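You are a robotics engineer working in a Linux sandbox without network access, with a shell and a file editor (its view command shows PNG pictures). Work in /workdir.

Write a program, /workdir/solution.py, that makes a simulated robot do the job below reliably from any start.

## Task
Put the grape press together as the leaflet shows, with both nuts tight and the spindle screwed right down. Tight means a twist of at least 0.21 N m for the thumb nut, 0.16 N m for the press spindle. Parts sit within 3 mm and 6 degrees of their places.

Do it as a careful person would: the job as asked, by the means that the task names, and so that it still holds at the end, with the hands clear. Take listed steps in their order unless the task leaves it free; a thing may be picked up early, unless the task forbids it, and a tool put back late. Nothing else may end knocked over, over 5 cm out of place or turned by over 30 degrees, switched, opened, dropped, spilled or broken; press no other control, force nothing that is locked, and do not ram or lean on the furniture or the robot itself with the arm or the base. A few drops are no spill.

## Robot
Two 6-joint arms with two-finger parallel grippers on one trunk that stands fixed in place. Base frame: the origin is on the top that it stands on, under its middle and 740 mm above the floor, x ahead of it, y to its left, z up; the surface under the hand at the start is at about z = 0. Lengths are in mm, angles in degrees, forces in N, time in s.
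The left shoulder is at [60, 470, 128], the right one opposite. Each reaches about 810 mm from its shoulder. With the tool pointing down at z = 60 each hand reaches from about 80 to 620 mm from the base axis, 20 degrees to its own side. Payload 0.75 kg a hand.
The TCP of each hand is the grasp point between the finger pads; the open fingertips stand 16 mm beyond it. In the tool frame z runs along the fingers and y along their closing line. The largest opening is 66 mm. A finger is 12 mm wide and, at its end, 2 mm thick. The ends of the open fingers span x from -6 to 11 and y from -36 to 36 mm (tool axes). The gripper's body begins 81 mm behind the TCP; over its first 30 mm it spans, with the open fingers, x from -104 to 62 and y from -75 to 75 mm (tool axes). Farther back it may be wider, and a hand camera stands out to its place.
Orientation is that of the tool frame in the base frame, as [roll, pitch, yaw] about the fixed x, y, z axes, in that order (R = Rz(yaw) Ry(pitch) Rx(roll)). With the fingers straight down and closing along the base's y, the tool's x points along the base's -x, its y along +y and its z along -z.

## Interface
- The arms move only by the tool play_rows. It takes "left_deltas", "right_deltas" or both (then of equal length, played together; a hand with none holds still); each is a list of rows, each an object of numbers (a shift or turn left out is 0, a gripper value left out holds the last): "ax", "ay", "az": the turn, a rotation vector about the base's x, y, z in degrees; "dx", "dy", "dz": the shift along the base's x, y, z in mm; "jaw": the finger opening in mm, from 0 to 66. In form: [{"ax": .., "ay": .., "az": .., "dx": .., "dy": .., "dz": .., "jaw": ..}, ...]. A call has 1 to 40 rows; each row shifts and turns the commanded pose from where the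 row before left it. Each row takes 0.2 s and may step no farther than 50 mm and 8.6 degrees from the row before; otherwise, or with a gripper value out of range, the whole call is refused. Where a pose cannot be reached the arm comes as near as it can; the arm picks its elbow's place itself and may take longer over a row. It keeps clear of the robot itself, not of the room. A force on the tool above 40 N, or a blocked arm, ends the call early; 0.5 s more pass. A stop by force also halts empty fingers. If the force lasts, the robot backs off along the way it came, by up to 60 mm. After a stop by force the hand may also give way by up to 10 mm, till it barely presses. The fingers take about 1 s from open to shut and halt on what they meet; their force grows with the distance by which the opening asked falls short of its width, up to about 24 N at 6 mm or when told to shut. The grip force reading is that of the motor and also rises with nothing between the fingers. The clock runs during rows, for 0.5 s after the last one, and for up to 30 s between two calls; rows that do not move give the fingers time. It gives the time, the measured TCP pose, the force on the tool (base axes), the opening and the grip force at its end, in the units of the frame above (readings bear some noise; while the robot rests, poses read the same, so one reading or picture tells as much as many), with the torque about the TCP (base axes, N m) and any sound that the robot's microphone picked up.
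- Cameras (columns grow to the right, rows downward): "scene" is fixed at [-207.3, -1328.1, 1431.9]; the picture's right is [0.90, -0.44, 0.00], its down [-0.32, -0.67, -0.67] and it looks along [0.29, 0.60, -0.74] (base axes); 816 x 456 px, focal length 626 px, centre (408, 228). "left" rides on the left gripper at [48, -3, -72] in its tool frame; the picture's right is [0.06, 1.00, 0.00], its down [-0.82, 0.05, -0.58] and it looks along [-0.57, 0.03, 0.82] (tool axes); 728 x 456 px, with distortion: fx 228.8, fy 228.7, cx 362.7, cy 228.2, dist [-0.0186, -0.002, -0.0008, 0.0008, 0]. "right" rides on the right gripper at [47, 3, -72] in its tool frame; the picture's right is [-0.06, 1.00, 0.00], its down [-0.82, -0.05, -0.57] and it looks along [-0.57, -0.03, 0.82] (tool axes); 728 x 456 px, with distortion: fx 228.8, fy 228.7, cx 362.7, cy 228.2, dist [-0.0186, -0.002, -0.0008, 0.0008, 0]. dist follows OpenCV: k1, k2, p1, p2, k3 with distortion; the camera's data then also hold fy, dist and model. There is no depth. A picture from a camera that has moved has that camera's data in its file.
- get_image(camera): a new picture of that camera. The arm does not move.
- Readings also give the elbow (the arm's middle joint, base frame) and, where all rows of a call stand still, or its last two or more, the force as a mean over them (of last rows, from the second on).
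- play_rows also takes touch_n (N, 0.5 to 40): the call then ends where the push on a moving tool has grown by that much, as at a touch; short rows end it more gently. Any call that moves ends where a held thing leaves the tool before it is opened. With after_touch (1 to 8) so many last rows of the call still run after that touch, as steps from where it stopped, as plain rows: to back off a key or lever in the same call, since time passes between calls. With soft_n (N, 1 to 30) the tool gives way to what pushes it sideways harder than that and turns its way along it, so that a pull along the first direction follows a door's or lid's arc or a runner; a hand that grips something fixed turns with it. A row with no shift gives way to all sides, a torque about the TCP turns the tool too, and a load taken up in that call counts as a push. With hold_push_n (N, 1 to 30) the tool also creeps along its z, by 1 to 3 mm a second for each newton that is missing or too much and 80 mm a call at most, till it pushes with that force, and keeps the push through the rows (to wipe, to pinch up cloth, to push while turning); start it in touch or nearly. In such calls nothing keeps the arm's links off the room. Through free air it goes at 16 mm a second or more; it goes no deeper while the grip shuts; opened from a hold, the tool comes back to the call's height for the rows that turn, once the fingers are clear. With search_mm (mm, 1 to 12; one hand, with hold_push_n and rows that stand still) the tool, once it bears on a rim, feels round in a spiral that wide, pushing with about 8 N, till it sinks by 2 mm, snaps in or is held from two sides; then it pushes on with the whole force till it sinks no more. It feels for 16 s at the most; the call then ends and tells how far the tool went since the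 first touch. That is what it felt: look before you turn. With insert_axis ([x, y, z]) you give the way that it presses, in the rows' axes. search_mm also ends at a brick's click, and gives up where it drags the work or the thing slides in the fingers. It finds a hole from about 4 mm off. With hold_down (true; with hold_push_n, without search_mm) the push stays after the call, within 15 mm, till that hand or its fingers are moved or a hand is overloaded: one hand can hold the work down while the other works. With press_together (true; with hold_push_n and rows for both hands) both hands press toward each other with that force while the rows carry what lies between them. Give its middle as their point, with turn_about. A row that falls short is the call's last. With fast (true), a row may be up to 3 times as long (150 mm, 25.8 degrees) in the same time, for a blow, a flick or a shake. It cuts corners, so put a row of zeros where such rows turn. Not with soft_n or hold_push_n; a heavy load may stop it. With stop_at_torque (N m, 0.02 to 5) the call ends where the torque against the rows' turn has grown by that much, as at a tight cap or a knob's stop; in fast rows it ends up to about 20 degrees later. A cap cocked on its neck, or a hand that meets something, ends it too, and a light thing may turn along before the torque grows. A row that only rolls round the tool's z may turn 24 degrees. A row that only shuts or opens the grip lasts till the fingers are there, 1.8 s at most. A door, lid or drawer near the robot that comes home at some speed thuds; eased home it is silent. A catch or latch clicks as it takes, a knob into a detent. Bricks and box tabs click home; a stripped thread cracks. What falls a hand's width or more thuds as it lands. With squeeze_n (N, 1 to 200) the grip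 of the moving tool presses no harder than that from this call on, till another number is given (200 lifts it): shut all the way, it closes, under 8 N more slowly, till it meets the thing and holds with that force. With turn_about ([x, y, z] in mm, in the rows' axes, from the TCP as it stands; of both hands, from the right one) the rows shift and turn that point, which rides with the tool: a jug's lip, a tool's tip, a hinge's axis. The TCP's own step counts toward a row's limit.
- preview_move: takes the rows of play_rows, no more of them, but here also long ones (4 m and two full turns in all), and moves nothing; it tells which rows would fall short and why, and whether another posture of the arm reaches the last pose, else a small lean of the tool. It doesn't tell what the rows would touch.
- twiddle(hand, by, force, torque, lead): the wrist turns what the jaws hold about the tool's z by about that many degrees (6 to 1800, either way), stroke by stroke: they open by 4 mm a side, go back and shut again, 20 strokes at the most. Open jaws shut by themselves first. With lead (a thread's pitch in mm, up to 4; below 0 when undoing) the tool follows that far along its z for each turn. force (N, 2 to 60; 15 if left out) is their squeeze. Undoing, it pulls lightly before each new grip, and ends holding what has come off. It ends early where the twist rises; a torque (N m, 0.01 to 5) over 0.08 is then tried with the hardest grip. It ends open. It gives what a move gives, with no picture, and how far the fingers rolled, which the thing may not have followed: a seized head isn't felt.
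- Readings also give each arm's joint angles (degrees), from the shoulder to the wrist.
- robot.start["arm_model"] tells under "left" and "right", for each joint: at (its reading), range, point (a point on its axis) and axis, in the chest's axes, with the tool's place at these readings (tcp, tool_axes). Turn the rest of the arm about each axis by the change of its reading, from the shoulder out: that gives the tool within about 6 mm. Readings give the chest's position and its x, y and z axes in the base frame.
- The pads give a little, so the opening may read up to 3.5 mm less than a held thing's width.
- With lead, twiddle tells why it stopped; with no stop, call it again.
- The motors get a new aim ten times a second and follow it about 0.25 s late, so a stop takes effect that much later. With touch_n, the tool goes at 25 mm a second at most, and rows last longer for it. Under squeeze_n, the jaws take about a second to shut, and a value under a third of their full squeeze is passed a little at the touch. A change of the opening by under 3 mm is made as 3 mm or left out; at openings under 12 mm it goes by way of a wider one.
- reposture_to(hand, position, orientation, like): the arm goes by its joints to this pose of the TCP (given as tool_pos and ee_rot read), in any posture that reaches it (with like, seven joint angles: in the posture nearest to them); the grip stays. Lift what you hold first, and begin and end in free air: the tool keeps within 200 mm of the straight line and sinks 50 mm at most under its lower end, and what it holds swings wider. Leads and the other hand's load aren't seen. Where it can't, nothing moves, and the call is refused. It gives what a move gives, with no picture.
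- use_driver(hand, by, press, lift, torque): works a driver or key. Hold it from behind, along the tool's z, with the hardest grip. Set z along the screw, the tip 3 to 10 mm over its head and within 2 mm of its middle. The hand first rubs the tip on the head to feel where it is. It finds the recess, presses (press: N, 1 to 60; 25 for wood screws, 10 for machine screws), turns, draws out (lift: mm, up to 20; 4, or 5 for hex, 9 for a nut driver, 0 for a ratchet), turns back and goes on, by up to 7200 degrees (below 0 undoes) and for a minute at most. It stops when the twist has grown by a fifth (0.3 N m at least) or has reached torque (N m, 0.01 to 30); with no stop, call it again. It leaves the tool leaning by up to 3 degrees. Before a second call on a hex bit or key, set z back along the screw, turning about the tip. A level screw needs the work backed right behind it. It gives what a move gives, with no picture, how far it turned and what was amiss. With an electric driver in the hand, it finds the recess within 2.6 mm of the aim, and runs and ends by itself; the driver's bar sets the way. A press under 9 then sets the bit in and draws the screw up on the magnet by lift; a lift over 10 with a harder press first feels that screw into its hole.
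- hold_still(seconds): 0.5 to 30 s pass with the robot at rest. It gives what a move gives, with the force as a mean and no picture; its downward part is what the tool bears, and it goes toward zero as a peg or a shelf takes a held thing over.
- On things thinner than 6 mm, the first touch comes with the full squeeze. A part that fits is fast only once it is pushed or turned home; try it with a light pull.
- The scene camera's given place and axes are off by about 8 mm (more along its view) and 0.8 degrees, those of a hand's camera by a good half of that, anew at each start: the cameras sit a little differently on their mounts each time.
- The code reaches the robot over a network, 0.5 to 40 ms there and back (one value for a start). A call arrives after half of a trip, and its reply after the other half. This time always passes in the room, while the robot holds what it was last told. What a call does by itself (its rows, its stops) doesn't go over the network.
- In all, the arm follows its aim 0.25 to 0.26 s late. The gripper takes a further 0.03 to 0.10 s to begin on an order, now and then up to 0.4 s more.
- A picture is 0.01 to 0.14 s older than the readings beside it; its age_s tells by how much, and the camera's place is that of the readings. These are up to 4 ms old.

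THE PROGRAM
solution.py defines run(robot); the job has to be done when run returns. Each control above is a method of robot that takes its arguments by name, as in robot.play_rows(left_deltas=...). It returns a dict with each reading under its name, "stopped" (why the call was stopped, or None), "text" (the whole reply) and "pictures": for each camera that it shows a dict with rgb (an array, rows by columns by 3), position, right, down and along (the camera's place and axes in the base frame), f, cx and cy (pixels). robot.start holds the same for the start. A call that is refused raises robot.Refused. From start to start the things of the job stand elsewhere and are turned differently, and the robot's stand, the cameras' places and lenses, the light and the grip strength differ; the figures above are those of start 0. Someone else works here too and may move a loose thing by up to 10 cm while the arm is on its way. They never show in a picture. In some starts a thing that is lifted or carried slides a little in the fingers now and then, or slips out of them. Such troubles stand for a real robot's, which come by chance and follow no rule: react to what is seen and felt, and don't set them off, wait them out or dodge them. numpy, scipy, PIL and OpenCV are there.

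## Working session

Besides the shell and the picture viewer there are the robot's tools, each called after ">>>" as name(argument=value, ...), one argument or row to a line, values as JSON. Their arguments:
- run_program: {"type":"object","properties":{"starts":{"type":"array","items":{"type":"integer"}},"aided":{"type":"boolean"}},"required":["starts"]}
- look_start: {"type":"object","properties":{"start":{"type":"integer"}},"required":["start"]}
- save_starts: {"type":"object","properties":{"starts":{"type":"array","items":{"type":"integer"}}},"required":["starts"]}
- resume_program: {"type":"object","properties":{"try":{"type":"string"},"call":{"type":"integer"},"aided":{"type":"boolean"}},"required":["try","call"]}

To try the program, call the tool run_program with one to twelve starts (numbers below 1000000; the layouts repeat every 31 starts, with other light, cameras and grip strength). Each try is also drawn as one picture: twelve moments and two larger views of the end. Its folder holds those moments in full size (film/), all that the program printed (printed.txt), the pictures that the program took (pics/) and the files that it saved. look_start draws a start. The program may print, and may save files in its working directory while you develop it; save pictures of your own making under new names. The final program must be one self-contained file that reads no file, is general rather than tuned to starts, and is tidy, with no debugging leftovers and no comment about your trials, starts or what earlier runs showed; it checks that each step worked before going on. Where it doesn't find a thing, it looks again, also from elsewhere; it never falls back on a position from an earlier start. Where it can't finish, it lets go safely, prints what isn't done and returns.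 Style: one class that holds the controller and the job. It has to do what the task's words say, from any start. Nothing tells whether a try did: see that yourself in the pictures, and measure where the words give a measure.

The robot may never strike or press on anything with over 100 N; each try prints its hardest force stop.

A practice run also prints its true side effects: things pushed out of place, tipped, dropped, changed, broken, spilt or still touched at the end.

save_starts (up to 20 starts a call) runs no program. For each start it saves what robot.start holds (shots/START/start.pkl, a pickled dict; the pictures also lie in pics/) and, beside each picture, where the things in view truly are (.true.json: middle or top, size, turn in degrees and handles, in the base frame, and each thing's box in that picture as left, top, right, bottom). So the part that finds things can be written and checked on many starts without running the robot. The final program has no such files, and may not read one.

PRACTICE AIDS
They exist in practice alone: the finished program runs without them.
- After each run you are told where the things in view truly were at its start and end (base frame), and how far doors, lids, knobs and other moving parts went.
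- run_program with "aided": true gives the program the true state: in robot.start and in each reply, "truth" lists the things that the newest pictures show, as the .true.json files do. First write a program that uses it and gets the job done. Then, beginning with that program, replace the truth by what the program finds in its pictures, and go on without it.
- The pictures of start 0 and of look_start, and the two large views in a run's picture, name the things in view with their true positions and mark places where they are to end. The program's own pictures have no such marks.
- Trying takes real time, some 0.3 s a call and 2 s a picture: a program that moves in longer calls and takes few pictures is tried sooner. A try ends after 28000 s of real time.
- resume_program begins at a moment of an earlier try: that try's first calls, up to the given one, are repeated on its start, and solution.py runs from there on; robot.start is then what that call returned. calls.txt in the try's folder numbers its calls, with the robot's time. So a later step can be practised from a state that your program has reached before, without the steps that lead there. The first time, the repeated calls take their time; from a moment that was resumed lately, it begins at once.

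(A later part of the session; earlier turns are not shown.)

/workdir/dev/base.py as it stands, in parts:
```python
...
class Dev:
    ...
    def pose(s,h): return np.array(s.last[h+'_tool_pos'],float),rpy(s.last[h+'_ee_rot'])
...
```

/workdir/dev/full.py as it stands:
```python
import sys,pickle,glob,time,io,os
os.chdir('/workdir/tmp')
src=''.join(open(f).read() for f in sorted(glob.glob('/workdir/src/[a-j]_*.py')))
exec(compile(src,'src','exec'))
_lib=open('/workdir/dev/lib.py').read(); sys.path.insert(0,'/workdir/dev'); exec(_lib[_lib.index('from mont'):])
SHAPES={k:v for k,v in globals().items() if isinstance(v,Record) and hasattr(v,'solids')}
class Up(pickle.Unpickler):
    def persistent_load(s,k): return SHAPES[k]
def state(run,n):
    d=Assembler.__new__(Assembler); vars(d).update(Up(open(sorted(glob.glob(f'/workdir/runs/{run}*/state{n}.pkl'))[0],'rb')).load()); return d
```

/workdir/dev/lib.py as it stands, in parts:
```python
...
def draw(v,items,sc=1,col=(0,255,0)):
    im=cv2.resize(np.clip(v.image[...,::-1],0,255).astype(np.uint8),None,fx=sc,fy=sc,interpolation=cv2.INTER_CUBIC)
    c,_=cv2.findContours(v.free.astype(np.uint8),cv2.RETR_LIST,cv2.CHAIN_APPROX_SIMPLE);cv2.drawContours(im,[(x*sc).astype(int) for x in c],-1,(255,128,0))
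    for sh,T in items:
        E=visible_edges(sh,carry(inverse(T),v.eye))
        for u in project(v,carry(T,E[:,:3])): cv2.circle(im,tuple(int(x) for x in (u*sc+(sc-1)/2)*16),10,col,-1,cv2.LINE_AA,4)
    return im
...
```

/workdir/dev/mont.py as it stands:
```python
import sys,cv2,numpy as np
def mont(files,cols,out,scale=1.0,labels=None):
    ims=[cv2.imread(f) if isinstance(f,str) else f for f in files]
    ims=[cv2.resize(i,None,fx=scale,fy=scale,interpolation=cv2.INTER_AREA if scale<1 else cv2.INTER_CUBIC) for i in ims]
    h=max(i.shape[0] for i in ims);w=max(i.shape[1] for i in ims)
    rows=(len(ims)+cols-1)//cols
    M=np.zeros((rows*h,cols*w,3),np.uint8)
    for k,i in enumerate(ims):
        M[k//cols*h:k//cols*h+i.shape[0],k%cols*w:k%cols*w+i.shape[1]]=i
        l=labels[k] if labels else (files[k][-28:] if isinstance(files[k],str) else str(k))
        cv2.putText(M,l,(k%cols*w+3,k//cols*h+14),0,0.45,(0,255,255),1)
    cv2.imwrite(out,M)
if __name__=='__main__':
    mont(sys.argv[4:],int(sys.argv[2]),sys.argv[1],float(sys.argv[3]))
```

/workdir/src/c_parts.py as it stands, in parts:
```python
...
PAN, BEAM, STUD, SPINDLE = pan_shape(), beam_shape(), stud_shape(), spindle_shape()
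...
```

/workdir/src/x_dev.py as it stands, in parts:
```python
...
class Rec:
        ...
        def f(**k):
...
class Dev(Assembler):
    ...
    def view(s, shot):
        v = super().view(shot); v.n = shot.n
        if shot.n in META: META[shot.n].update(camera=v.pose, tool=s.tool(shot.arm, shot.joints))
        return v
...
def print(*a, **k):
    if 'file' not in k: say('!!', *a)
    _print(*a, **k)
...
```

```bash
cd /workdir/runs/044_start2*; ls | head -50 | tr '\n' ' '; grep -n "^757 pick" log.txt; sed -n '/^757 pick/,/^798 RECOVER/p' log.txt | cut -c1-200 | grep -v "oak stave"
```

```text
calls.txt film film.png joints.pkl log.txt meta.pkl pics printed.txt scene676.png scene757.png scene799.png scene807.png scene808.png scene809.png scene810.png scene811.png scene812.png solution.py state108.pkl state132.pkl state156.pkl state183.pkl state211.pkl state236.pkl state260.pkl state288.pkl state313.pkl state336.pkl state365.pkl state393.pkl state422.pkl state449.pkl state489.pkl state561.pkl state587.pkl state675.pkl state710.pkl state756.pkl state79.pkl state798.pkl state806.pkl state807.pkl state808.pkl state809.pkl state810.pkl state811.pkl state812.pkl trace.txt v10.png v108.png 917:757 pick spindle right at [  93.9 -173.4   12.6] w 9 tilt 155 cost 5.1 to [277.4  32.6 140.3]
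757 pick spindle right at [  93.9 -173.4   12.6] w 9 tilt 155 cost 5.1 to [277.4  32.6 140.3]
758 reposture_to  | 
    fit 761 group 0.50/1.00 d [-1.5 -0.4 -1.3  0.6 -0.4  0.1] at [  89.5 -242.    -1.3]
    fit 765 SPINDLE 0.50/0.74 d [ 1.   0.2  0.4  0.2 -0.3 -0.1] at [  93.1 -172.3   12.4]
770   height 22.7 of 27.0 off [-0.6  0.3] F [-0.1, -0.3, -9.5] gap 9.2
771   height 37.8 of 27.0 off [1.3 4.1] F [0.7, -0.4, -7.0] gap 9.2
771   gap 9.2
    fit 773 SPINDLE 0.26/0.36 d [-0.3  2.6  1.9  0.7  0.5  1.1] at [280.4  31.7 195.2]
    fit 773 SPINDLE 0.29/0.36 d [ 0.7 -4.5 -0.6 -2.5  0.3  6.4] at [277.9  24.9 192.8]
    fit 773 group 0.42/0.56 d [ 0.2  0.1 -1.  -0.6  0.4 -0. ] at [278.1  33.4  -1. ]
773   sight True grip change [ 0.  0.  0. -0. -0.  0.] on base [ -2.5   2.2 194.4   0.9  -1.9 150.3] tilt 1.1
      truth {'name': 'grape press pan', 'centre': [283.0, 44.0, 94.0], 'yaw': -178.0, 'tilt': 0, 'foot_top_z': [0.0, 188.0]}
    fit 775 SPINDLE 0.23/0.38 d [ 2.9 -1.4 -0.6 -1.  -2.8  0.5] at [281.5  29.  180.4]
    fit 775 SPINDLE 0.27/0.42 d [ 4.  -9.8 -4.2 -5.8 -7.7  4.3] at [278.5  21.1 176.9]
    fit 775 group 0.43/0.55 d [ 0.1 -0.4 -0.8 -0.5  0.3  0.1] at [278.   33.8  -0.8]
775   sight True grip change [-0.  0.  0.  0. -0. -0.] on base [ -2.5   0.5 181.9   0.8  -0.9 149.9] tilt 0.8
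      truth {'name': 'grape press pan', 'centre': [283.0, 44.0, 94.0], 'yaw': -178.0, 'tilt': 0, 'foot_top_z': [0.0, 188.0]}
779   line_up 4 calls; miss [0.2 0.6 1.1] ang [ 0.5 -0.9  0.4] lead [-0.   0.   0.1  0.   0.   0.1  0.  -0.   0.3  0.2  0.  -0. ]
780   height 30.8 of 38.5 off [1.  0.7] F [0.7, 1.6, 0.5] gap 9.2
781   height 0.3 of 38.5 off [0.8 5. ] F [0.0, 3.2, 1.0] gap 9.2
    fit 786 group 0.50/0.73 d [ 0.8 -0.8 -1.3 -0.4 -0.1  0. ] at [277.1  34.6  -1.3]
    fit 786 SPINDLE 0.39/0.80 d [-0.1 -0.1 -1.  -0.8  0.1 -3.9] at [277.4  33.7 137.2]
    fit 786 SPINDLE 0.20/0.89 d [ 0.2  0.3 -0.3 -0.7  0.3  4. ] at [277.8  33.9 143.9]
    fit 786 SPINDLE 0.17/0.90 d [-1.  -1.   1.9 -1.  -0.6 -0.5] at [276.1  33.3 153.1]
    fit 786 SPINDLE 0.18/0.86 d [ -0.4  -0.4   2.8  -0.2   0.1 -10.3] at [277.   33.3 154. ]
    fit 789 group 0.50/0.68 d [ 0.1  2.2 -1.1 -0.2  0.3 -0.3] at [277.   32.4  -1.1]
    fit 789 SPINDLE 0.22/0.95 d [ 0.1  0.4  0.6 -1.3  0.5  2. ] at [276.8  32.1 138.9]
    fit 789 SPINDLE 0.22/0.95 d [ 0.2  0.5 -0.4 -0.6  0.   4.6] at [276.8  32.2 143.9]
    fit 789 SPINDLE 0.20/0.97 d [-0.2  0.2  2.6  0.5 -0.2  3.2] at [276.3  32.  154. ]
    fit 793 group 0.53/0.88 d [ 0.1 -0.1  0.  -0.2  0.2  0.2] at [276.9  32.5   0. ]
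    fit 793 group 0.53/0.88 d [ 0.4 -0.3 -0.  -0.2  0.2  0.1] at [276.9  32.5  -0. ]
    fit 793 group 0.29/0.88 d [-0.3 -0.2 -0.9  0.   0.1 -0. ] at [277.2  32.5  -0.9]
    fit 793 group 0.26/0.91 d [-0.3  0.1 -0.9  0.1  0.  -0.2] at [277.1  32.6  -0.9]
    fit 795 group 0.56/0.66 d [ 0.1 -0.7 -0.6 -0.4  0.3  0.1] at [276.8  33.2  -0.6]
    fit 795 SPINDLE 0.32/0.91 d [ 0.1  0.4 -0.3 -0.2 -0.3  0.7] at [276.5  32.4 138.6]
    fit 795 SPINDLE 0.30/0.92 d [-0.8  0.9 -2.4 -0.6 -1.4 -0.7] at [275.9  33.3 142.5]
    fit 795 SPINDLE 0.26/0.93 d [-0.3  0.4 -1.6 -1.2 -0.4 -0.5] at [276.1  32.6 150.3]
    fit 798 group 0.51/0.64 d [-0.3  1.1 -0.8 -0.3  0.4 -0.2] at [277.1  32.1  -0.8]
    fit 798 SPINDLE 0.24/0.96 d [ 0.3  0.5  0.9 -0.5 -0.6  0.2] at [276.6  31.6 139.6]
    fit 798 SPINDLE 0.25/0.94 d [-0.1 -0.4 -1.   0.3 -0.9  0.7] at [275.8  31.  143.7]
    fit 798 SPINDLE 0.22/0.95 d [ 0.2 -0.5  0.   2.  -1.1  0.5] at [276.1  30.8 151.8]
!! Setback: the spindle does not sit in its place.
798 RECOVER
```

```bash
cd /workdir/runs/044_start2*; sed -n '/^798 RECOVER/,/^806 RECOVER/p' log.txt | cut -c1-200 | grep -v "oak stave" | head -70; cat /workdir/dev/sh.py; cat /workdir/dev/t3.py
```

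```text
798 RECOVER
== trouble call 798 t=1480 cpu=241
    fit 802 group 0.49/0.91 d [-0.2 -0.9  0.5 -0.3  0.   0.1] at [277.3  33.    0.5]
    fit 802 group 0.98/0.48 d [ 1.5 -2.2  1.  -0.1  0.  -0.2] at [533.1 -34.    1. ]
    fit 802 group 0.97/0.60 d [-1.1  1.2 -0.1 -0.1 -0.1 -0. ] at [ 266.  -241.1   -0.1]
    fit 802 group none
    fit 804 group 0.48/0.91 d [ 0.1 -0.  -0.8 -0.5  0.3  0.1] at [277.1  33.   -0.8]
    fit 804 group 0.94/0.59 d [-1.  -1.   2.5  0.1 -0.5  0.1] at [532.3 -35.1   2.5]
    fit 804 group 0.88/1.00 d [ 0.1 -0.1 -0.3  0.1  0.   0.1] at [ 265.9 -241.3   -0.3]
    fit 804 group 0.92/1.00 d [ 0.2  0.5  0.   0.1  0.3 -0.1] at [234.  276.2   0. ]
    fit 806 group 0.53/0.91 d [ 0.1 -0.1  0.7 -0.3 -0.1  0. ] at [277.1  33.1   0.7]
    fit 806 group 0.99/0.22 d [ 1.9 -0.1  0.8 -0.   0.   0.1] at [534.2 -35.    0.8]
    fit 806 group 0.98/0.40 d [-0.4  0.5 -0.2 -0.1  0.   0. ] at [ 266.4 -240.8   -0.2]
    fit 806 group 0.90/0.06 d [-0.3  0.3  0.  -0.  -0.   0. ] at [234.2 276.6   0. ]
    fit 802 SPINDLE 0.40/0.89 d [ 1.3  2.   2.4  4.1 -2.7  2.8] at [299.3  91.2 184.8]
    fit 804 SPINDLE 0.50/0.81 d [ 2.2 -0.1  1.8 -0.4 -1.4  1.1] at [300.7  89.4 185.5]
    fit 806 SPINDLE 0.45/0.93 d [-0.6 -1.8 -2.  -2.1 -2.9  0. ] at [304.2  91.2 188.5]
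    fit 802 SPINDLE 0.66/0.99 d [-1.4 -0.3 -0.2 -0.7  0.9  0.2] at [281.7  76.2  52.7]
    fit 804 SPINDLE 0.73/0.92 d [-0.2 -0.8  2.5  0.   1.1 -0.1] at [281.1  75.9  55.7]
    fit 806 SPINDLE 0.53/1.00 d [-1.   0.1  1.1  0.6  1.1 -0.1] at [282.   75.8  54.1]
    fit 802 SPINDLE 0.44/0.90 d [ 0.5 -0.9  1.7 -2.4  0.5  0.1] at [304.5  79.  180.5]
    fit 804 SPINDLE 0.35/0.89 d [ 1.3 -0.4  0.9 -1.9  0.1  1. ] at [305.5  79.3 181.1]
    fit 806 SPINDLE 0.55/0.93 d [ 1.5  1.   1.4  0.5 -2.4  0.5] at [306.7  78.6 180.3]
    fit 802 SPINDLE 0.27/0.81 d [-2.3 -0.3  0.1 -1.4 -3.3 -1.7] at [223.9  91.1 106.6]
    fit 804 SPINDLE 0.36/0.75 d [-1.  -0.7 -0.6  2.2 -2.9 -0.3] at [223.6  92.4 106.3]
    fit 806 SPINDLE 0.38/0.78 d [-1.1 -0.3 -0.6  5.2 -2.   3.5] at [223.6  92.3 106.8]
    fit 802 SPINDLE 0.38/0.83 d [-1.5 -1.4  0.7  0.5  0.1  2.2] at [319.8  91.  172.4]
    fit 804 SPINDLE 0.38/0.82 d [ 1.8  1.3  0.9  1.7 -0.7  2.2] at [316.   89.4 173.7]
    fit 806 SPINDLE 0.43/0.83 d [ 1.6  1.5  0.3 -0.6 -2.3  0.2] at [316.2  89.7 174.3]
    fit 802 SPINDLE 0.41/1.00 d [-0.3  1.1  1.9 -0.5  1.5 -0.2] at [304.2  92.  193.2]
    fit 804 SPINDLE 0.48/0.80 d [ 0.8 -0.2  0.7 -0.6 -0.3 -0.2] at [304.   93.9 194.2]
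    fit 806 SPINDLE 0.48/1.00 d [ 1.3  0.7  0.9 -0.3  0.7 -1. ] at [305.   93.6 193.9]
== recovered call 806 t=1499 cpu=258
!! Setback: no grasp takes the spindle to its place.
806 RECOVER
"""sh.py run scale x0 y0 x1 y1 n... : pictures with fits"""
from lib import *
R=Run(sys.argv[1]);sc=int(sys.argv[2]);x0,y0,x1,y1=map(int,sys.argv[3:7]);ims=[]
for n in sys.argv[7:]:
    if n[0]=='s': ims.append(cv2.resize(cv2.imread(f'{R.dir}/scene{n[1:]}.png')[90:90+(y1-y0)//2,300:300+(x1-x0)//2],None,fx=2*sc,fy=2*sc,interpolation=cv2.INTER_CUBIC))
    elif n[0]=='r': ims.append(cv2.resize(cv2.imread(f'{R.dir}/v{n[1:]}.png')[y0:y1,x0:x1],None,fx=sc,fy=sc,interpolation=cv2.INTER_CUBIC))
    else: ims.append(R.show(int(n),sc)[y0*sc:y1*sc,x0*sc:x1*sc])
c=min(len(ims),max(1,1900//((x1-x0)*sc)))
mont(ims,c,'/workdir/tmp/a.png',1,sys.argv[7:])
from full import *
def load(run,n):
    d=state(run,n)
    for a in d.arms.values(): vars(a).setdefault('watching',False)
    for t in d.things: vars(t).setdefault('lost',False); vars(t).setdefault('tried',[])
    return d
if __name__=='__main__':
    d=load('030_start0',658)
    print([(t.name,t.firm,t.base is d.pan) for t in d.things if t.name!='stave'])
    sp = d.named('spindle')[0]; sp.pose = sp.pose @ shift(z=2); sp.rest = SPINDLE_REST
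    t=time.time()
    pk=d.picks(sp); place=target(d.pan, shift(z=139.5), 38.5); pl=d.places(sp,place)
    p=d.pair(sp,pk,pl,place) or d.stopover(sp,pk,pl,place); print(p and (p.arm.side,p.cost,seat_of(p.place)[:3,3]), time.time()-t)
    d=load('023_start0',82) if os.path.exists('/workdir/runs/023_start0/state82.pkl') else load('022_start0',82)
    t=time.time();p=d.next_stave();print(p.arm.side,p.cost,p.key,time.time()-t)
```

```bash
cd /workdir/dev; python sh.py 044_start2 3 250 40 460 260 773 775 786 789 795 798 r786 r789 r798; cat lib.py | head -60
```

```text
import sys,pickle,glob,time
src=''.join(open(f).read() for f in sorted(glob.glob('/workdir/src/[a-d]_*.py')))
exec(compile(src,'src','exec'))
from mont import mont
np.set_printoptions(linewidth=200,suppress=True,precision=2)
def reading(r,h):
    T=frame(r[h+'_tool_pos']);T[:3,:3]=Rotation.from_euler('xyz',r[h+'_ee_rot'],degrees=True).as_matrix();return T
def campose(p):
    T=frame(p['position']);T[:3,:3]=Rotation.from_matrix(np.c_[p['right'],p['down'],p['along']]).as_matrix();return T
def shots(f):
    L=pickle.load(open(f,'rb'));S=[];last=None
    for e in L:
        n,k,r=e[:3]
        if n=='get_image':
            h=k['camera']
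            if h=='scene' or last is None: S.append(None);continue
            p=r['pictures'][h];T=reading(last,h)
            S.append(Record(side=h,pic=p,q=solve(h,T),gap=last[h+'_finger_gap'],mount=inverse(T)@campose(p),truth=r.get('truth',[])))
        elif 'left_tool_pos' in r: last=r
    return S
def view(s,cal,mount=None):
    T=true_links(s.side,s.q,cal)[2]
    return make_view(s.pic,T@(s.mount if mount is None else mount)@frame(cal[15:18],cal[18:]),T,s.gap)
def draw(v,items,sc=1,col=(0,255,0)):
    im=cv2.resize(np.clip(v.image[...,::-1],0,255).astype(np.uint8),None,fx=sc,fy=sc,interpolation=cv2.INTER_CUBIC)
    c,_=cv2.findContours(v.free.astype(np.uint8),cv2.RETR_LIST,cv2.CHAIN_APPROX_SIMPLE);cv2.drawContours(im,[(x*sc).astype(int) for x in c],-1,(255,128,0))
    for sh,T in items:
        E=visible_edges(sh,carry(inverse(T),v.eye))
        for u in project(v,carry(T,E[:,:3])): cv2.circle(im,tuple(int(x) for x in (u*sc+(sc-1)/2)*16),10,col,-1,cv2.LINE_AA,4)
    return im
def ground(v,u,z):
    p=cv2.undistortPoints(np.array([[u]],float),np.array([[v.focal[0],0,v.centre[0]],[0,v.focal[1],v.centre[1]],[0,0,1]]),np.array(v.lens,float))[0,0]
    d=v.pose[:3,:3]@[*p,1];return v.eye+d*(z-v.eye[2])/d[2]
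class Run:
    def __init__(s,name):
        s.dir=sorted(glob.glob(f'/workdir/runs/{name}*'))[0]; s.meta,s.fits=pickle.load(open(s.dir+'/meta.pkl','rb'))
    def view(s,n):
        m=s.meta[n]; p=dict(m['pic'],rgb=cv2.imread(f'{s.dir}/v{n}.png')[...,::-1]); v=make_view(p,m['camera'],m['tool'],m['gap']); v.tool=m['tool']; v.grip=m['grip']; v.n=n; return v
    def show(s,n,sc=1,only=None):
        v=s.view(n); items=[(globals()[f[2]] if f[1] is None else shape([],[f[1]]),f[4]) for f in s.fits if f[0]==n and (only is None or f[2]==only)]
        return draw(v,items,sc)
```

View /workdir/tmp/a.png

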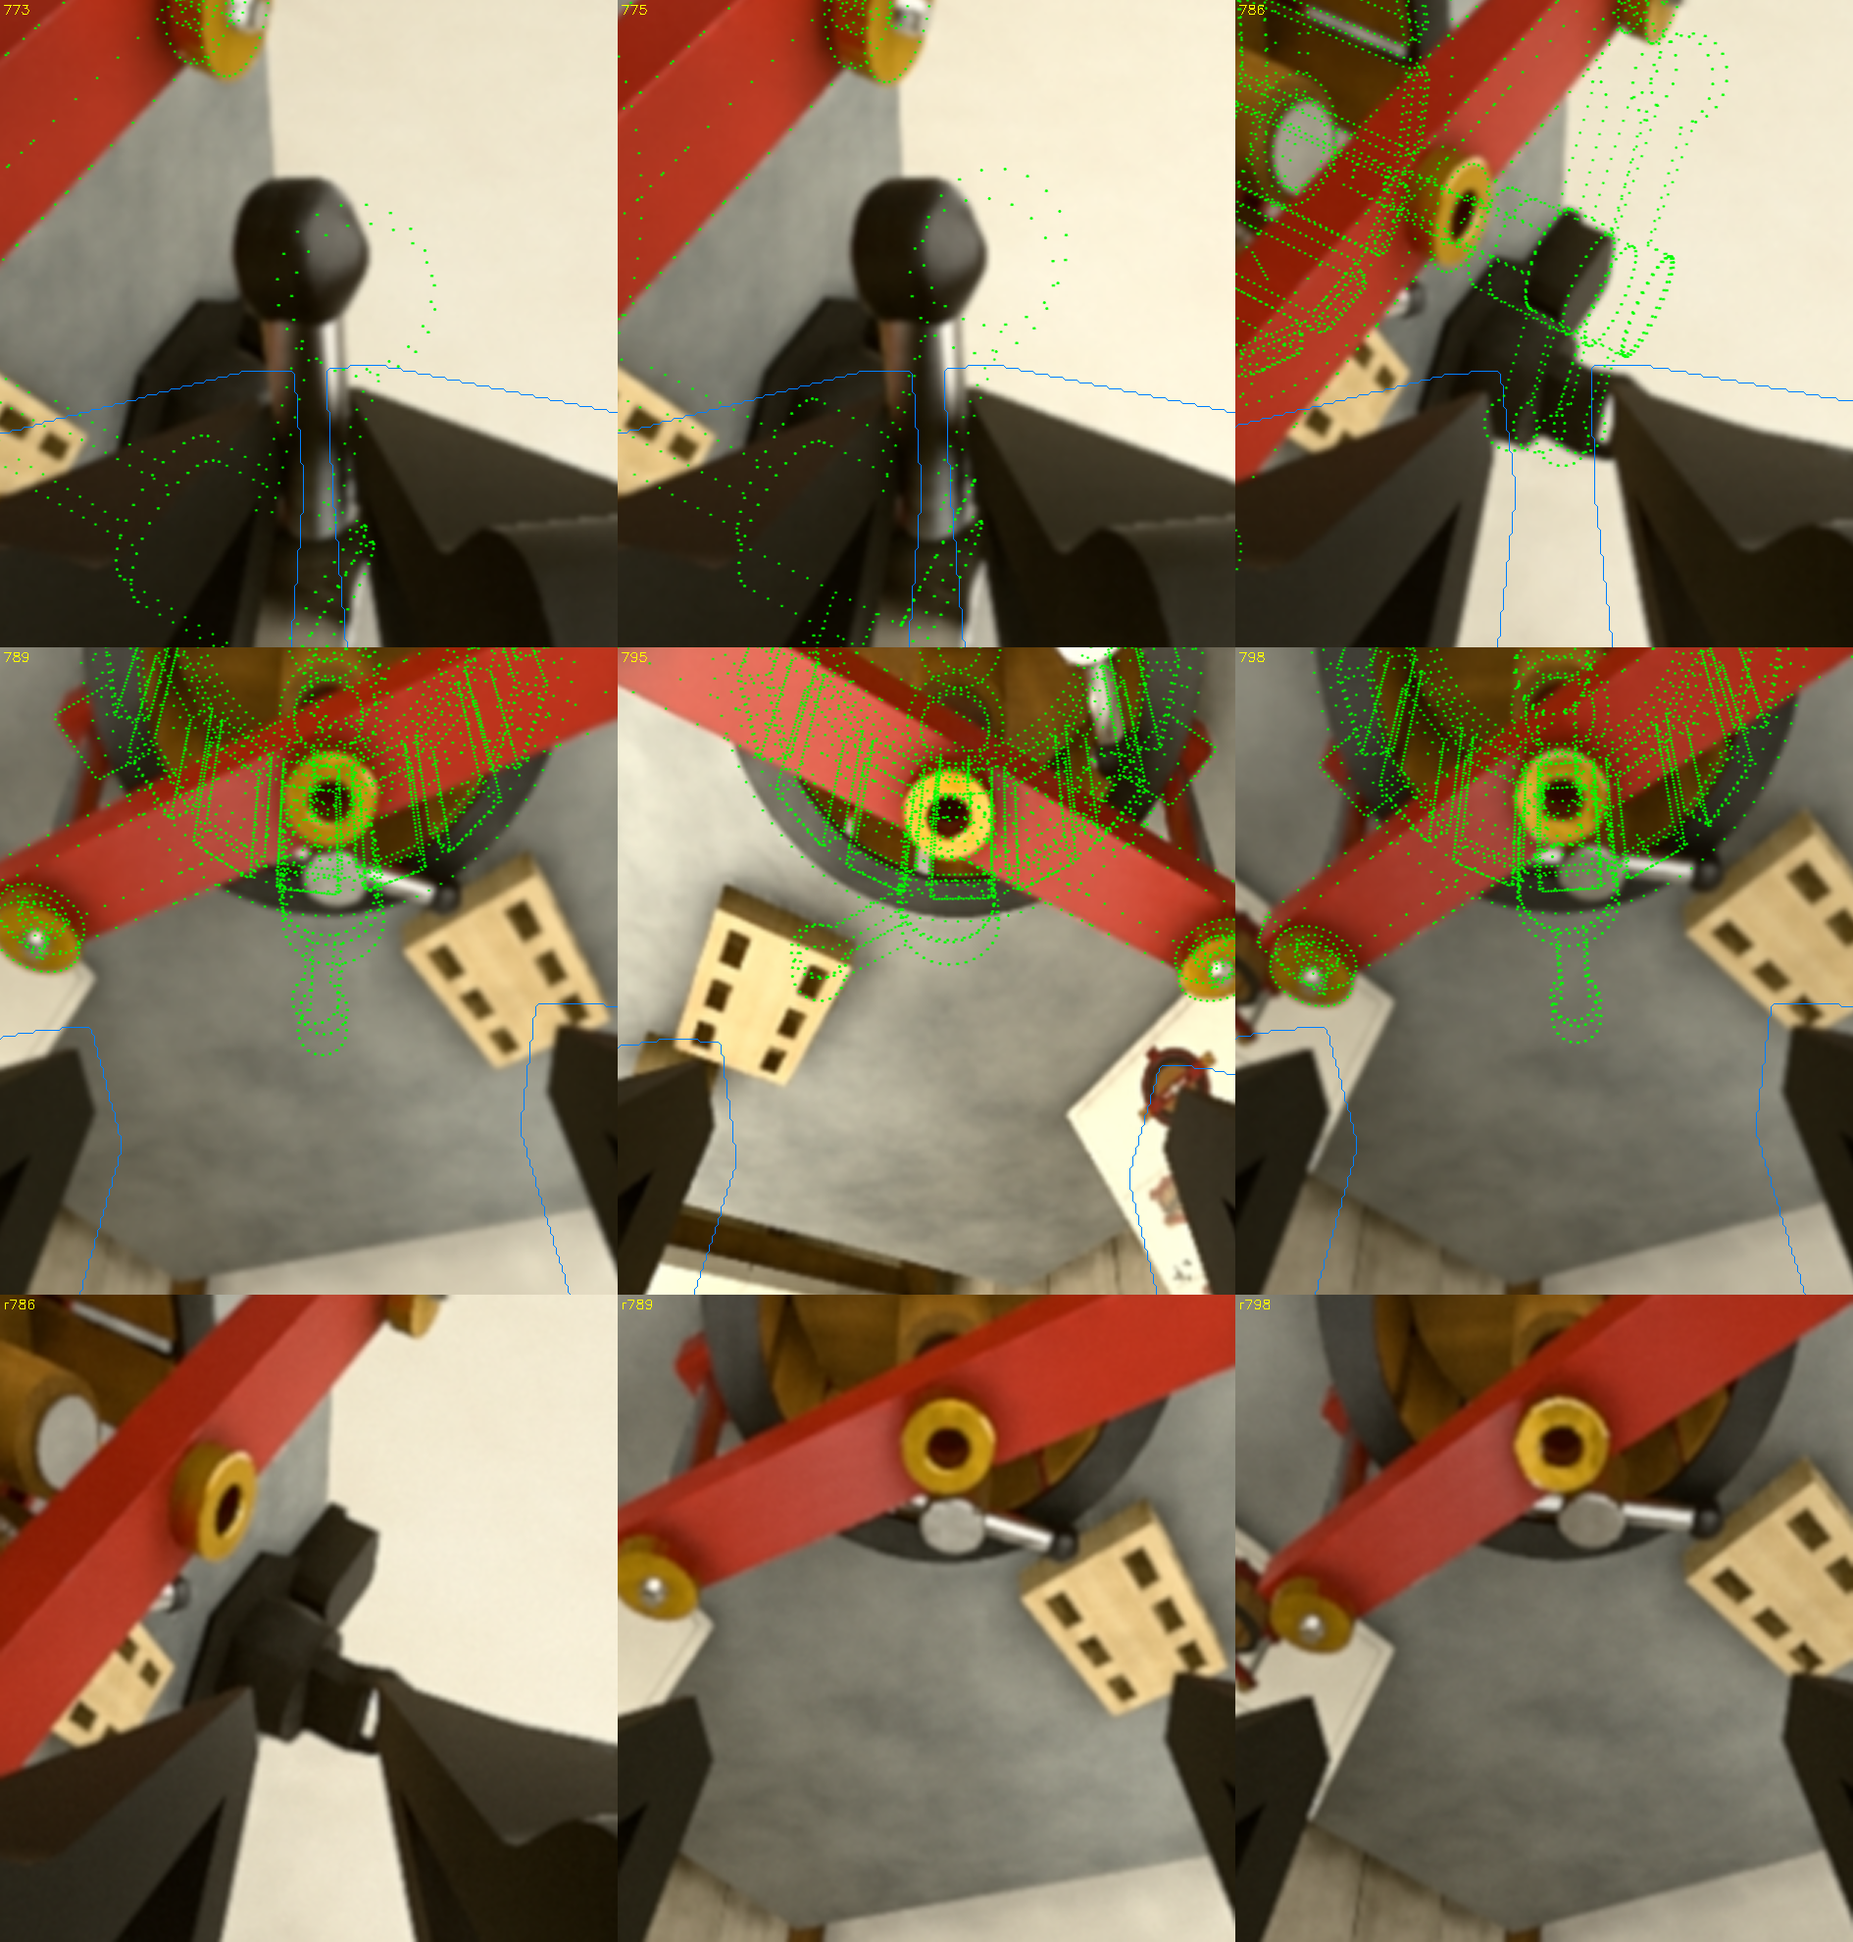

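```bash
cd /workdir/dev; cat > t47.py <<'EOF'
from t3 import *
R=Run(sys.argv[1]); ims=[]
for n in map(int,sys.argv[2:]):
    v=R.view(n); f=[f for f in R.fits if f[0]==n and f[2] in('SPINDLE',)]
    print(n, [ (o['name'],o['centre'] if 'centre' in o else o.get('top'),o.get('yaw'),o.get('tilt')) for o in (R.meta[n]['truth'] or []) if 'spind' in o['name']])
    items=[(SPINDLE,f[0][6])] if f else []
    ims.append(draw(v,items,1)[0:456,130:600])
mont(ims,min(3,len(ims)),'/workdir/tmp/a.png',1,sys.argv[2:])
EOF
python t47.py 044_start2 765 773 775; sed -n '758,783p' ../runs/044_start2*/trace.txt | head -0; grep -E "^(76[5-9]|77[0-9]|78[0-3]) " ../runs/044_start2*/trace.txt | cut -c1-260
```

```text
765 []
773 []
775 []
766 play_ r 5 d [ -3.9   8.8 -17.5   0.1   0.6   0.7] p [ 117.8 -245.4   20.8] q [  63.7  -17.   156.4   33.3   25.7 -162.6] F [2.3, 0.6, 6.1] T [-0.16, 0.14, 0.15] g 27.1 0.0 
767 play_ r 1 d [-0.7 -1.3 -0.5 -0.1  0.1  0. ] p [ 116.6 -247.1   19.5] q [  63.9  -16.9  156.6   33.4   25.6 -162.6] F [2.8, 1.8, 2.9] T [-0.13, 0.17, 0.14] g 27.1 0.0 
768 play_ r 1 d [ 2.3  3.1  3.7  1.1 -0.8 -0. ] p [ 116.9 -246.3   19.9] q [  63.8  -16.9  156.7   33.8   25.4 -163.2] F [-0.1, -0.7, 1.4] T [-0.11, 0.1, 0.1] g 27.1 0.1 
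769 play_ r 1 d [0 0 0 0 0 0] p [ 117.2 -246.    20.2] q [  63.6  -16.9  156.7   34.3   25.4 -164. ] F [2.4, 1.5, 0.0] T [-0.09, 0.19, 0.07] g 9.2 30.2 
770 play_ r 5 d [ 1.2  4.4 28.   1.6 -0.6  0.4] p [ 117.5 -245.2   42.6] q [  63.7  -22.4  155.    27.7   30.8 -156.7] F [-0.1, -0.3, -9.5] T [0.2, -0.18, -0.08] g 9.2 29.7 
771 play_ r 4 d [ 1.7  3.4 13.   2.8 -1.4  0. ] p [ 119.2 -241.5   55. ] q [  64.   -25.4  154.7   27.2   31.  -155.8] F [0.7, -0.4, -7.0] T [-0.09, 0.05, 0.0] g 9.2 30.5 
772 play_ r 29 d [152.8 250.8 204.9 -32.5 115.5 -75.8] p [274.4  14.2 256.8] q [ 46.6  34.6  54.3  63.   96.3 -20.9] F [-10.3, -10.7, -5.9] T [-0.11, 0.02, 0.22] g 9.2 30.5 
774 play_ r 1 d [-5.2 -4.   4.1  2.1 -1.   0. ] p [274.1  15.3 243.9] q [ 46.6  34.5  57.2  63.1  94.7 -23.7] F [11.7, 12.4, 0.8] T [-0.22, 0.02, 0.19] g 9.2 29.6 
776 play_ r 1 d [-4.2  1.6  0.1  0.9 -0.7  1. ] p [271.5  15.8 244.8] q [ 46.9  34.1  57.7  63.2  94.5 -25.1] F [6.1, 6.9, -3.0] T [-0.15, -0.08, -0.08] g 9.2 30.1 
777 play_ r 1 d [ 1.6 -2.1  0.7 -0.1  0.1 -0.3] p [270.6  15.4 245.2] q [ 46.9  33.9  58.   63.4  94.5 -25.2] F [11.4, 13.7, 1.3] T [-0.2, -0.02, 0.11] g 9.2 30.2 
778 play_ r 1 d [ 0.7 -0.6 -1.1 -0.2  0.1 -0.1] p [271.3  14.8 245.2] q [ 46.8  33.9  58.1  63.4  94.5 -25.3] F [8.1, 8.8, -0.7] T [-0.19, -0.06, 0.02] g 9.2 29.7 
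779 play_ r 1 d [-0.1 -0.1 -0.6 -0.1  0.1  0. ] p [271.2  14.6 245.2] q [ 46.7  33.8  58.1  63.4  94.5 -25.4] F [11.5, 12.0, 1.1] T [0.04, 0.04, -0.05] g 9.2 29.9 
780 play_ r 4 d [  5.7   6.1 -32.1  -2.7   2.5   0. ] p [273.5  16.4 232.1] q [ 46.7  35.3  58.2  63.5  94.5 -25.3] F [0.7, 1.6, 0.5] T [-0.01, 0.07, 0.01] g 9.2 29.6 
781 play_ r 9 d [ -0.1  -1.8 -35.7   0.6  -0.1  -0.1] p [272.1  16.8 200.1] q [ 46.6  35.4  64.8  64.4  90.9 -32.8] F [0.0, 3.2, 1.0] T [0.23, -0.08, -0.04] g 9.2 29.7 
782 play_ r 1 d [-1.6  1.4 12.1  1.9 -1.7  0.1] p [272.3  16.9 199.8] q [ 46.6  35.4  64.8  64.3  90.8 -33.2] F [5.2, 7.8, 1.4] T [0.13, 0.12, 0.23] g 9.2 29.8 
783 play_ r 1 d [0 0 0 0 0 0] p [272.2  16.3 198.9] q [ 46.6  35.4  64.8  63.9  90.8 -32.9] F [7.1, 7.3, 0.5] T [0.0, 0.09, 0.09] g 17.2 0.0 
```

View /workdir/tmp/a.png

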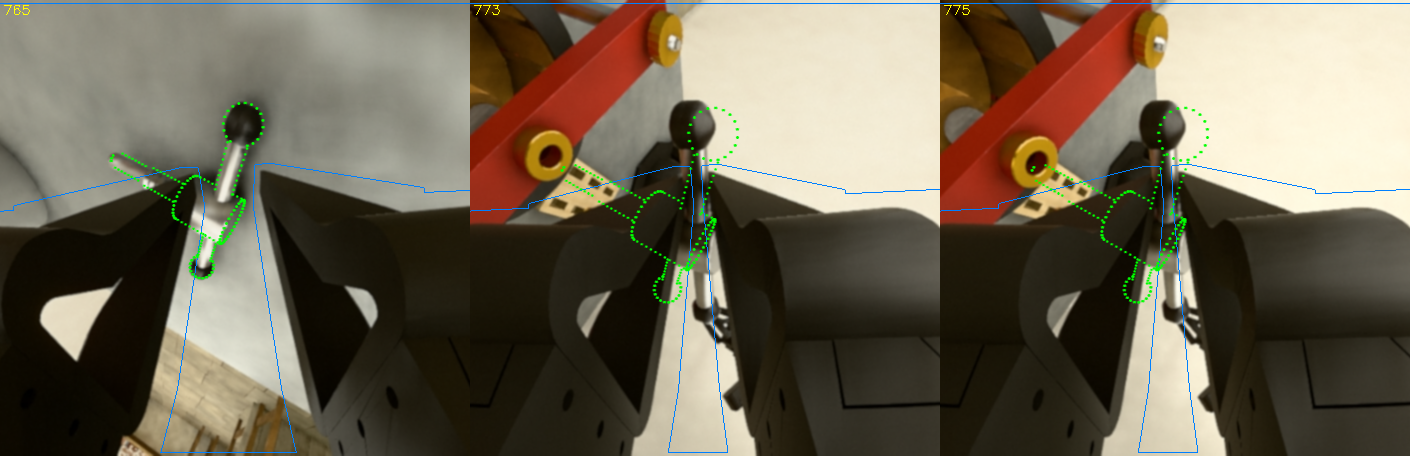

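```bash
cd /workdir/dev; sed -n 1,110p ../src/a_geo.py; cat > t48.py <<'EOF'
from t3 import *
for i,g in enumerate(SPINDLE.grasps):
    y=g.pose[:3,1]; print(i,g.width,g.lean,'closing',y,'fingers',g.pose[:3,2], 'skew', round(np.degrees(np.arcsin(y[1 if g.width==9 else 2]))))
EOF
python t48.py | awk 'NR%3==1'; grep -h "pick spindle" ../runs/04[1-4]*/log.txt
```

```text
"""Puts the grape press together with two arms, guided by the hand cameras.

Lengths are in mm and angles in degrees. A pose is a 4x4 matrix, in the base frame unless said otherwise.
"""
from contextlib import suppress
from functools import cache
from itertools import chain, product
from types import SimpleNamespace as Record

import cv2
import numpy as np
from scipy.optimize import least_squares, linear_sum_assignment
from scipy.spatial.transform import Rotation


# ---------------------------------------------------------------- poses

def frame(place=(0, 0, 0), turn=(0, 0, 0)):
    pose = np.eye(4)
    pose[:3, :3] = cv2.Rodrigues(np.radians(np.array(turn, float)))[0]
    pose[:3, 3] = place
    return pose


def shift(x=0.0, y=0.0, z=0.0):
    return frame((x, y, z))


def about(axis, angle):
    """The turn about the x, y or z axis (0, 1, 2); an array of angles gives an array of poses."""
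    pose = np.zeros(np.shape(angle) + (4, 4)) + np.eye(4)
    i, j = (axis + 1) % 3, (axis + 2) % 3
    pose[..., i, i] = pose[..., j, j] = np.cos(np.radians(angle))
    pose[..., j, i] = np.sin(np.radians(angle))
    pose[..., i, j] = -pose[..., j, i]
    return pose


def pointing(yaw, lean=0.0):
    """A tool that points down, its camera facing yaw and its fingers swung toward there by lean."""
    return about(2, yaw) @ about(1, 180 - lean)


def inverse(pose):
    return np.linalg.inv(pose)


def carry(pose, points):
    return np.asarray(points, float) @ np.swapaxes(pose[..., :3, :3], -1, -2) + (
        pose[..., None, :3, 3] if np.ndim(points) > 1 else pose[..., :3, 3])


def twist(pose):
    """A pose as its shift and its rotation vector."""
    return np.concatenate([pose[..., :3, 3], Rotation.from_matrix(pose[..., :3, :3]).as_rotvec(degrees=True)], -1)


def between(a, b, share):
    turn = frame(turn=share * twist(inverse(a) @ b)[3:])
    return shift(*(share * (b[:3, 3] - a[:3, 3]))) @ a @ turn


def level(pose):
    """The pose set down flat on the table."""
    return shift(*pose[:2, 3]) @ about(2, heading(pose[:, 0]))


def heading(vector):
    return np.degrees(np.arctan2(vector[1], vector[0]))


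def tilt(pose):
    return np.degrees(np.arccos(np.clip(pose[2, 2], -1, 1)))


def wrapped(angle, period=360):
    return (angle + period / 2) % period - period / 2


def length(vectors):
    return np.linalg.norm(vectors, axis=-1)


def apart(a, b):
    """The level distance between two poses."""
    return length(a[:2, 3] - b[:2, 3])


# ---------------------------------------------------------------- the arm
# Joints: waist, shoulder, elbow, forearm roll, wrist pitch, wrist roll.

SHOULDER = {"left": shift(60, 470, 128), "right": shift(60, -470, 128)}
UPPER_ARM, FOREARM, HAND = shift(60, 0, 300), shift(300), shift(200) @ about(1, 90)
JOINT_LOW = {"left": np.array([-75, -95, 24, -120, 15, -168]), "right": np.array([-64, -95, 24, -120, 15, -168])}
JOINT_HIGH = {"left": np.array([64, 66, 165, 120, 121, 168]), "right": np.array([75, 66, 165, 120, 121, 168])}
JOINT_MIDDLE = np.array([0, 10, 70, 0, 90, 0])
# Friction and weight keep a joint off its aim. These are first guesses at the aim's lead while a joint turns back and on,
# and what each mm of reach adds to it, and a heavy part in the hand to that.
LEAD = np.array([[-0.13, -1.0, -0.7, -0.15, -0.3, -0.2], [0.13, -0.2, -0.1, 0.15, 0.15, 0.2]])
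LEAD_PER_MM, LOAD_PER_MM = np.array([[[-0.0024], [0]], [[-0.0014], [-0.0007]]]) * (0, 1, 0, 0, 0, 0)
SMALLEST_TURN = np.array([0.04, 0.1, 0.06, 0.25, 0.3, 0.25])
# A calibration holds six joint offsets, six joint gains, the shoulder's shift and the camera's twist.
CALIBRATION_SPREAD = np.r_[1.5, 1.5, 1.5, 4, 2, 4, [0.006] * 6, 1.5, 1.5, 1.5, 4, 4, 10, 0.5, 0.5, 0.5]


def links(side, joints):
    """The poses of the elbow, the wrist and the tool."""
    q = np.moveaxis(np.asarray(joints, float), -1, 0)
    elbow = SHOULDER[side] @ about(2, q[0]) @ about(1, q[1]) @ UPPER_ARM @ about(1, q[2] - 90)
    wrist = elbow @ about(0, q[3]) @ FOREARM @ about(1, q[4])
0 9 0 closing [-0.62 -0.    0.79] fingers [-0.79  0.   -0.62] skew 0
3 9 0 closing [-0.41  0.   -0.91] fingers [ 0.91 -0.   -0.41] skew 0
6 9 0 closing [ 0.42 -0.    0.91] fingers [-0.91  0.    0.42] skew 0
9 9 0 closing [ 0.62  0.   -0.79] fingers [ 0.79 -0.    0.62] skew 0
12 9 20 closing [-0.41 -0.31  0.86] fingers [-0.91  0.14 -0.38] skew -18
15 9 20 closing [-0.    0.34 -0.94] fingers [ 1. -0. -0.] skew 20
18 9 -20 closing [-0.41  0.31  0.86] fingers [-0.91 -0.14 -0.38] skew 18
21 9 -20 closing [-0.   -0.34 -0.94] fingers [ 1. -0. -0.] skew -20
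24 9 -20 closing [0.62 0.27 0.74] fingers [-0.79  0.21  0.58] skew 16
27 9 0 closing [ 0.62 -0.   -0.79] fingers [-0.79 -0.   -0.62] skew 0
30 9 0 closing [0. 0. 1.] fingers [ 1.  0. -0.] skew 0
33 9 0 closing [-0.42 -0.   -0.91] fingers [-0.91 -0.    0.42] skew 0
36 9 20 closing [0.62 0.27 0.74] fingers [ 0.79 -0.21 -0.58] skew 16
39 9 20 closing [ 0.41 -0.31 -0.86] fingers [-0.91 -0.14 -0.38] skew -18
42 9 -20 closing [ 0.62 -0.27  0.74] fingers [ 0.79  0.21 -0.58] skew -16
45 9 -20 closing [ 0.41  0.31 -0.86] fingers [-0.91  0.14 -0.38] skew 18
48 9 -20 closing [-0.42 -0.31  0.85] fingers [ 0.91 -0.14  0.4 ] skew -18
51 9 -20 closing [-0.62  0.27 -0.74] fingers [-0.79 -0.21  0.58] skew 16
54 11.5 -90 closing [0.34 0.94 0.  ] fingers [-0.94  0.34 -0.  ] skew 0
57 11.5 90 closing [0.34 0.94 0.  ] fingers [ 0.94 -0.34  0.  ] skew 0
60 11.5 -90 closing [-0.62  0.79 -0.  ] fingers [-0.79 -0.62 -0.  ] skew 0
63 11.5 112 closing [0. 1. 0.] fingers [0.93 0.   0.37] skew 0
66 11.5 -112 closing [-0.32  0.94  0.13] fingers [-0.87 -0.34  0.35] skew 7
69 11.5 112 closing [-0.57  0.79 -0.23] fingers [0.73 0.62 0.3 ] skew -13
72 11.5 -130 closing [ 0.32  0.91 -0.27] fingers [-0.69  0.42  0.58] skew -16
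75 11.5 130 closing [0.32 0.91 0.27] fingers [ 0.69 -0.42  0.58] skew 16
929 pick spindle right at [ 278.7 -670.6   12.5] w 9 tilt 178 cost 3.4 to [ 428.4 -103.6  139.8]
842 pick spindle right at [ -13.8 -178.2   14.2] w 9 tilt 38 cost 2.9 to [282.8 -55.3 139.1]
799 pick spindle right at [ 224.8 -350.3   14.5] w 9 tilt 25 cost 6.8 to [370.  -80.   13.2]
818 pick spindle right at [370.  -80.   13.2] w 9 tilt 142 cost 2.2 to [327.1  79.7 139.6]
781 pick spindle right at [  40.5 -215.    11.4] w 11.5 tilt 47 cost 16.6 to [ 395.  -109.4   13.2]
800 pick spindle right at [ 395.  -109.4   13.2] w 9 tilt 142 cost 2.2 to [303.8  66.3 140.7]
812 pick spindle right at [ 387.  -112.7   10.8] w 9 tilt 37 cost 2.9 to [303.8  66.3 140.7]
1199 pick spindle right at [ 175.9 -285.8   14.9] w 9 tilt 24 cost 7.8 to [190.  -20.   13.2]
1218 pick spindle right at [190.  -20.   13.2] w 9 tilt 24 cost 2.5 to [397.3   1.  136.6]
1230 pick spindle right at [212.7 -33.7  14.7] w 9 tilt 1 cost 3.1 to [397.3   1.  136.6]
848 pick spindle right at [ 297.  -491.    12.5] w 9 tilt 37 cost 2.2 to [337.1 -61.1 139.6]
842 pick spindle right at [ 132.8 -344.    13.5] w 9 tilt 180 cost 2.2 to [ 289.8 -155.7  139.5]
949 pick spindle right at [ 255.4 -571.8   13.1] w 9 tilt 26 cost 7.9 to [185.   -9.4  13.2]
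966 pick spindle right at [185.   -9.4  13.2] w 9 tilt 156 cost 5.0 to [ 384.9 -119.9  139.6]
1024 pick spindle right at [379.2   3.9  14.9] w 9 tilt 24 cost 4.3 to [ 386.2 -119.4  140.3]
931 pick spindle right at [ 314.8 -693.8   14.2] w 9 tilt 1 cost 2.6 to [ 366.3 -121.8  140.6]
893 pick spindle right at [ 208.4 -467.4   13. ] w 9 tilt 37 cost 1.1 to [388.4  42.5 139.4]
757 pick spindle right at [  93.9 -173.4   12.6] w 9 tilt 155 cost 5.1 to [277.4  32.6 140.3]
967 pick spindle right at [ 173.5 -366.3   12.2] w 9 tilt 37 cost 1.4 to [ 418.9 -128.1  139.9]
```

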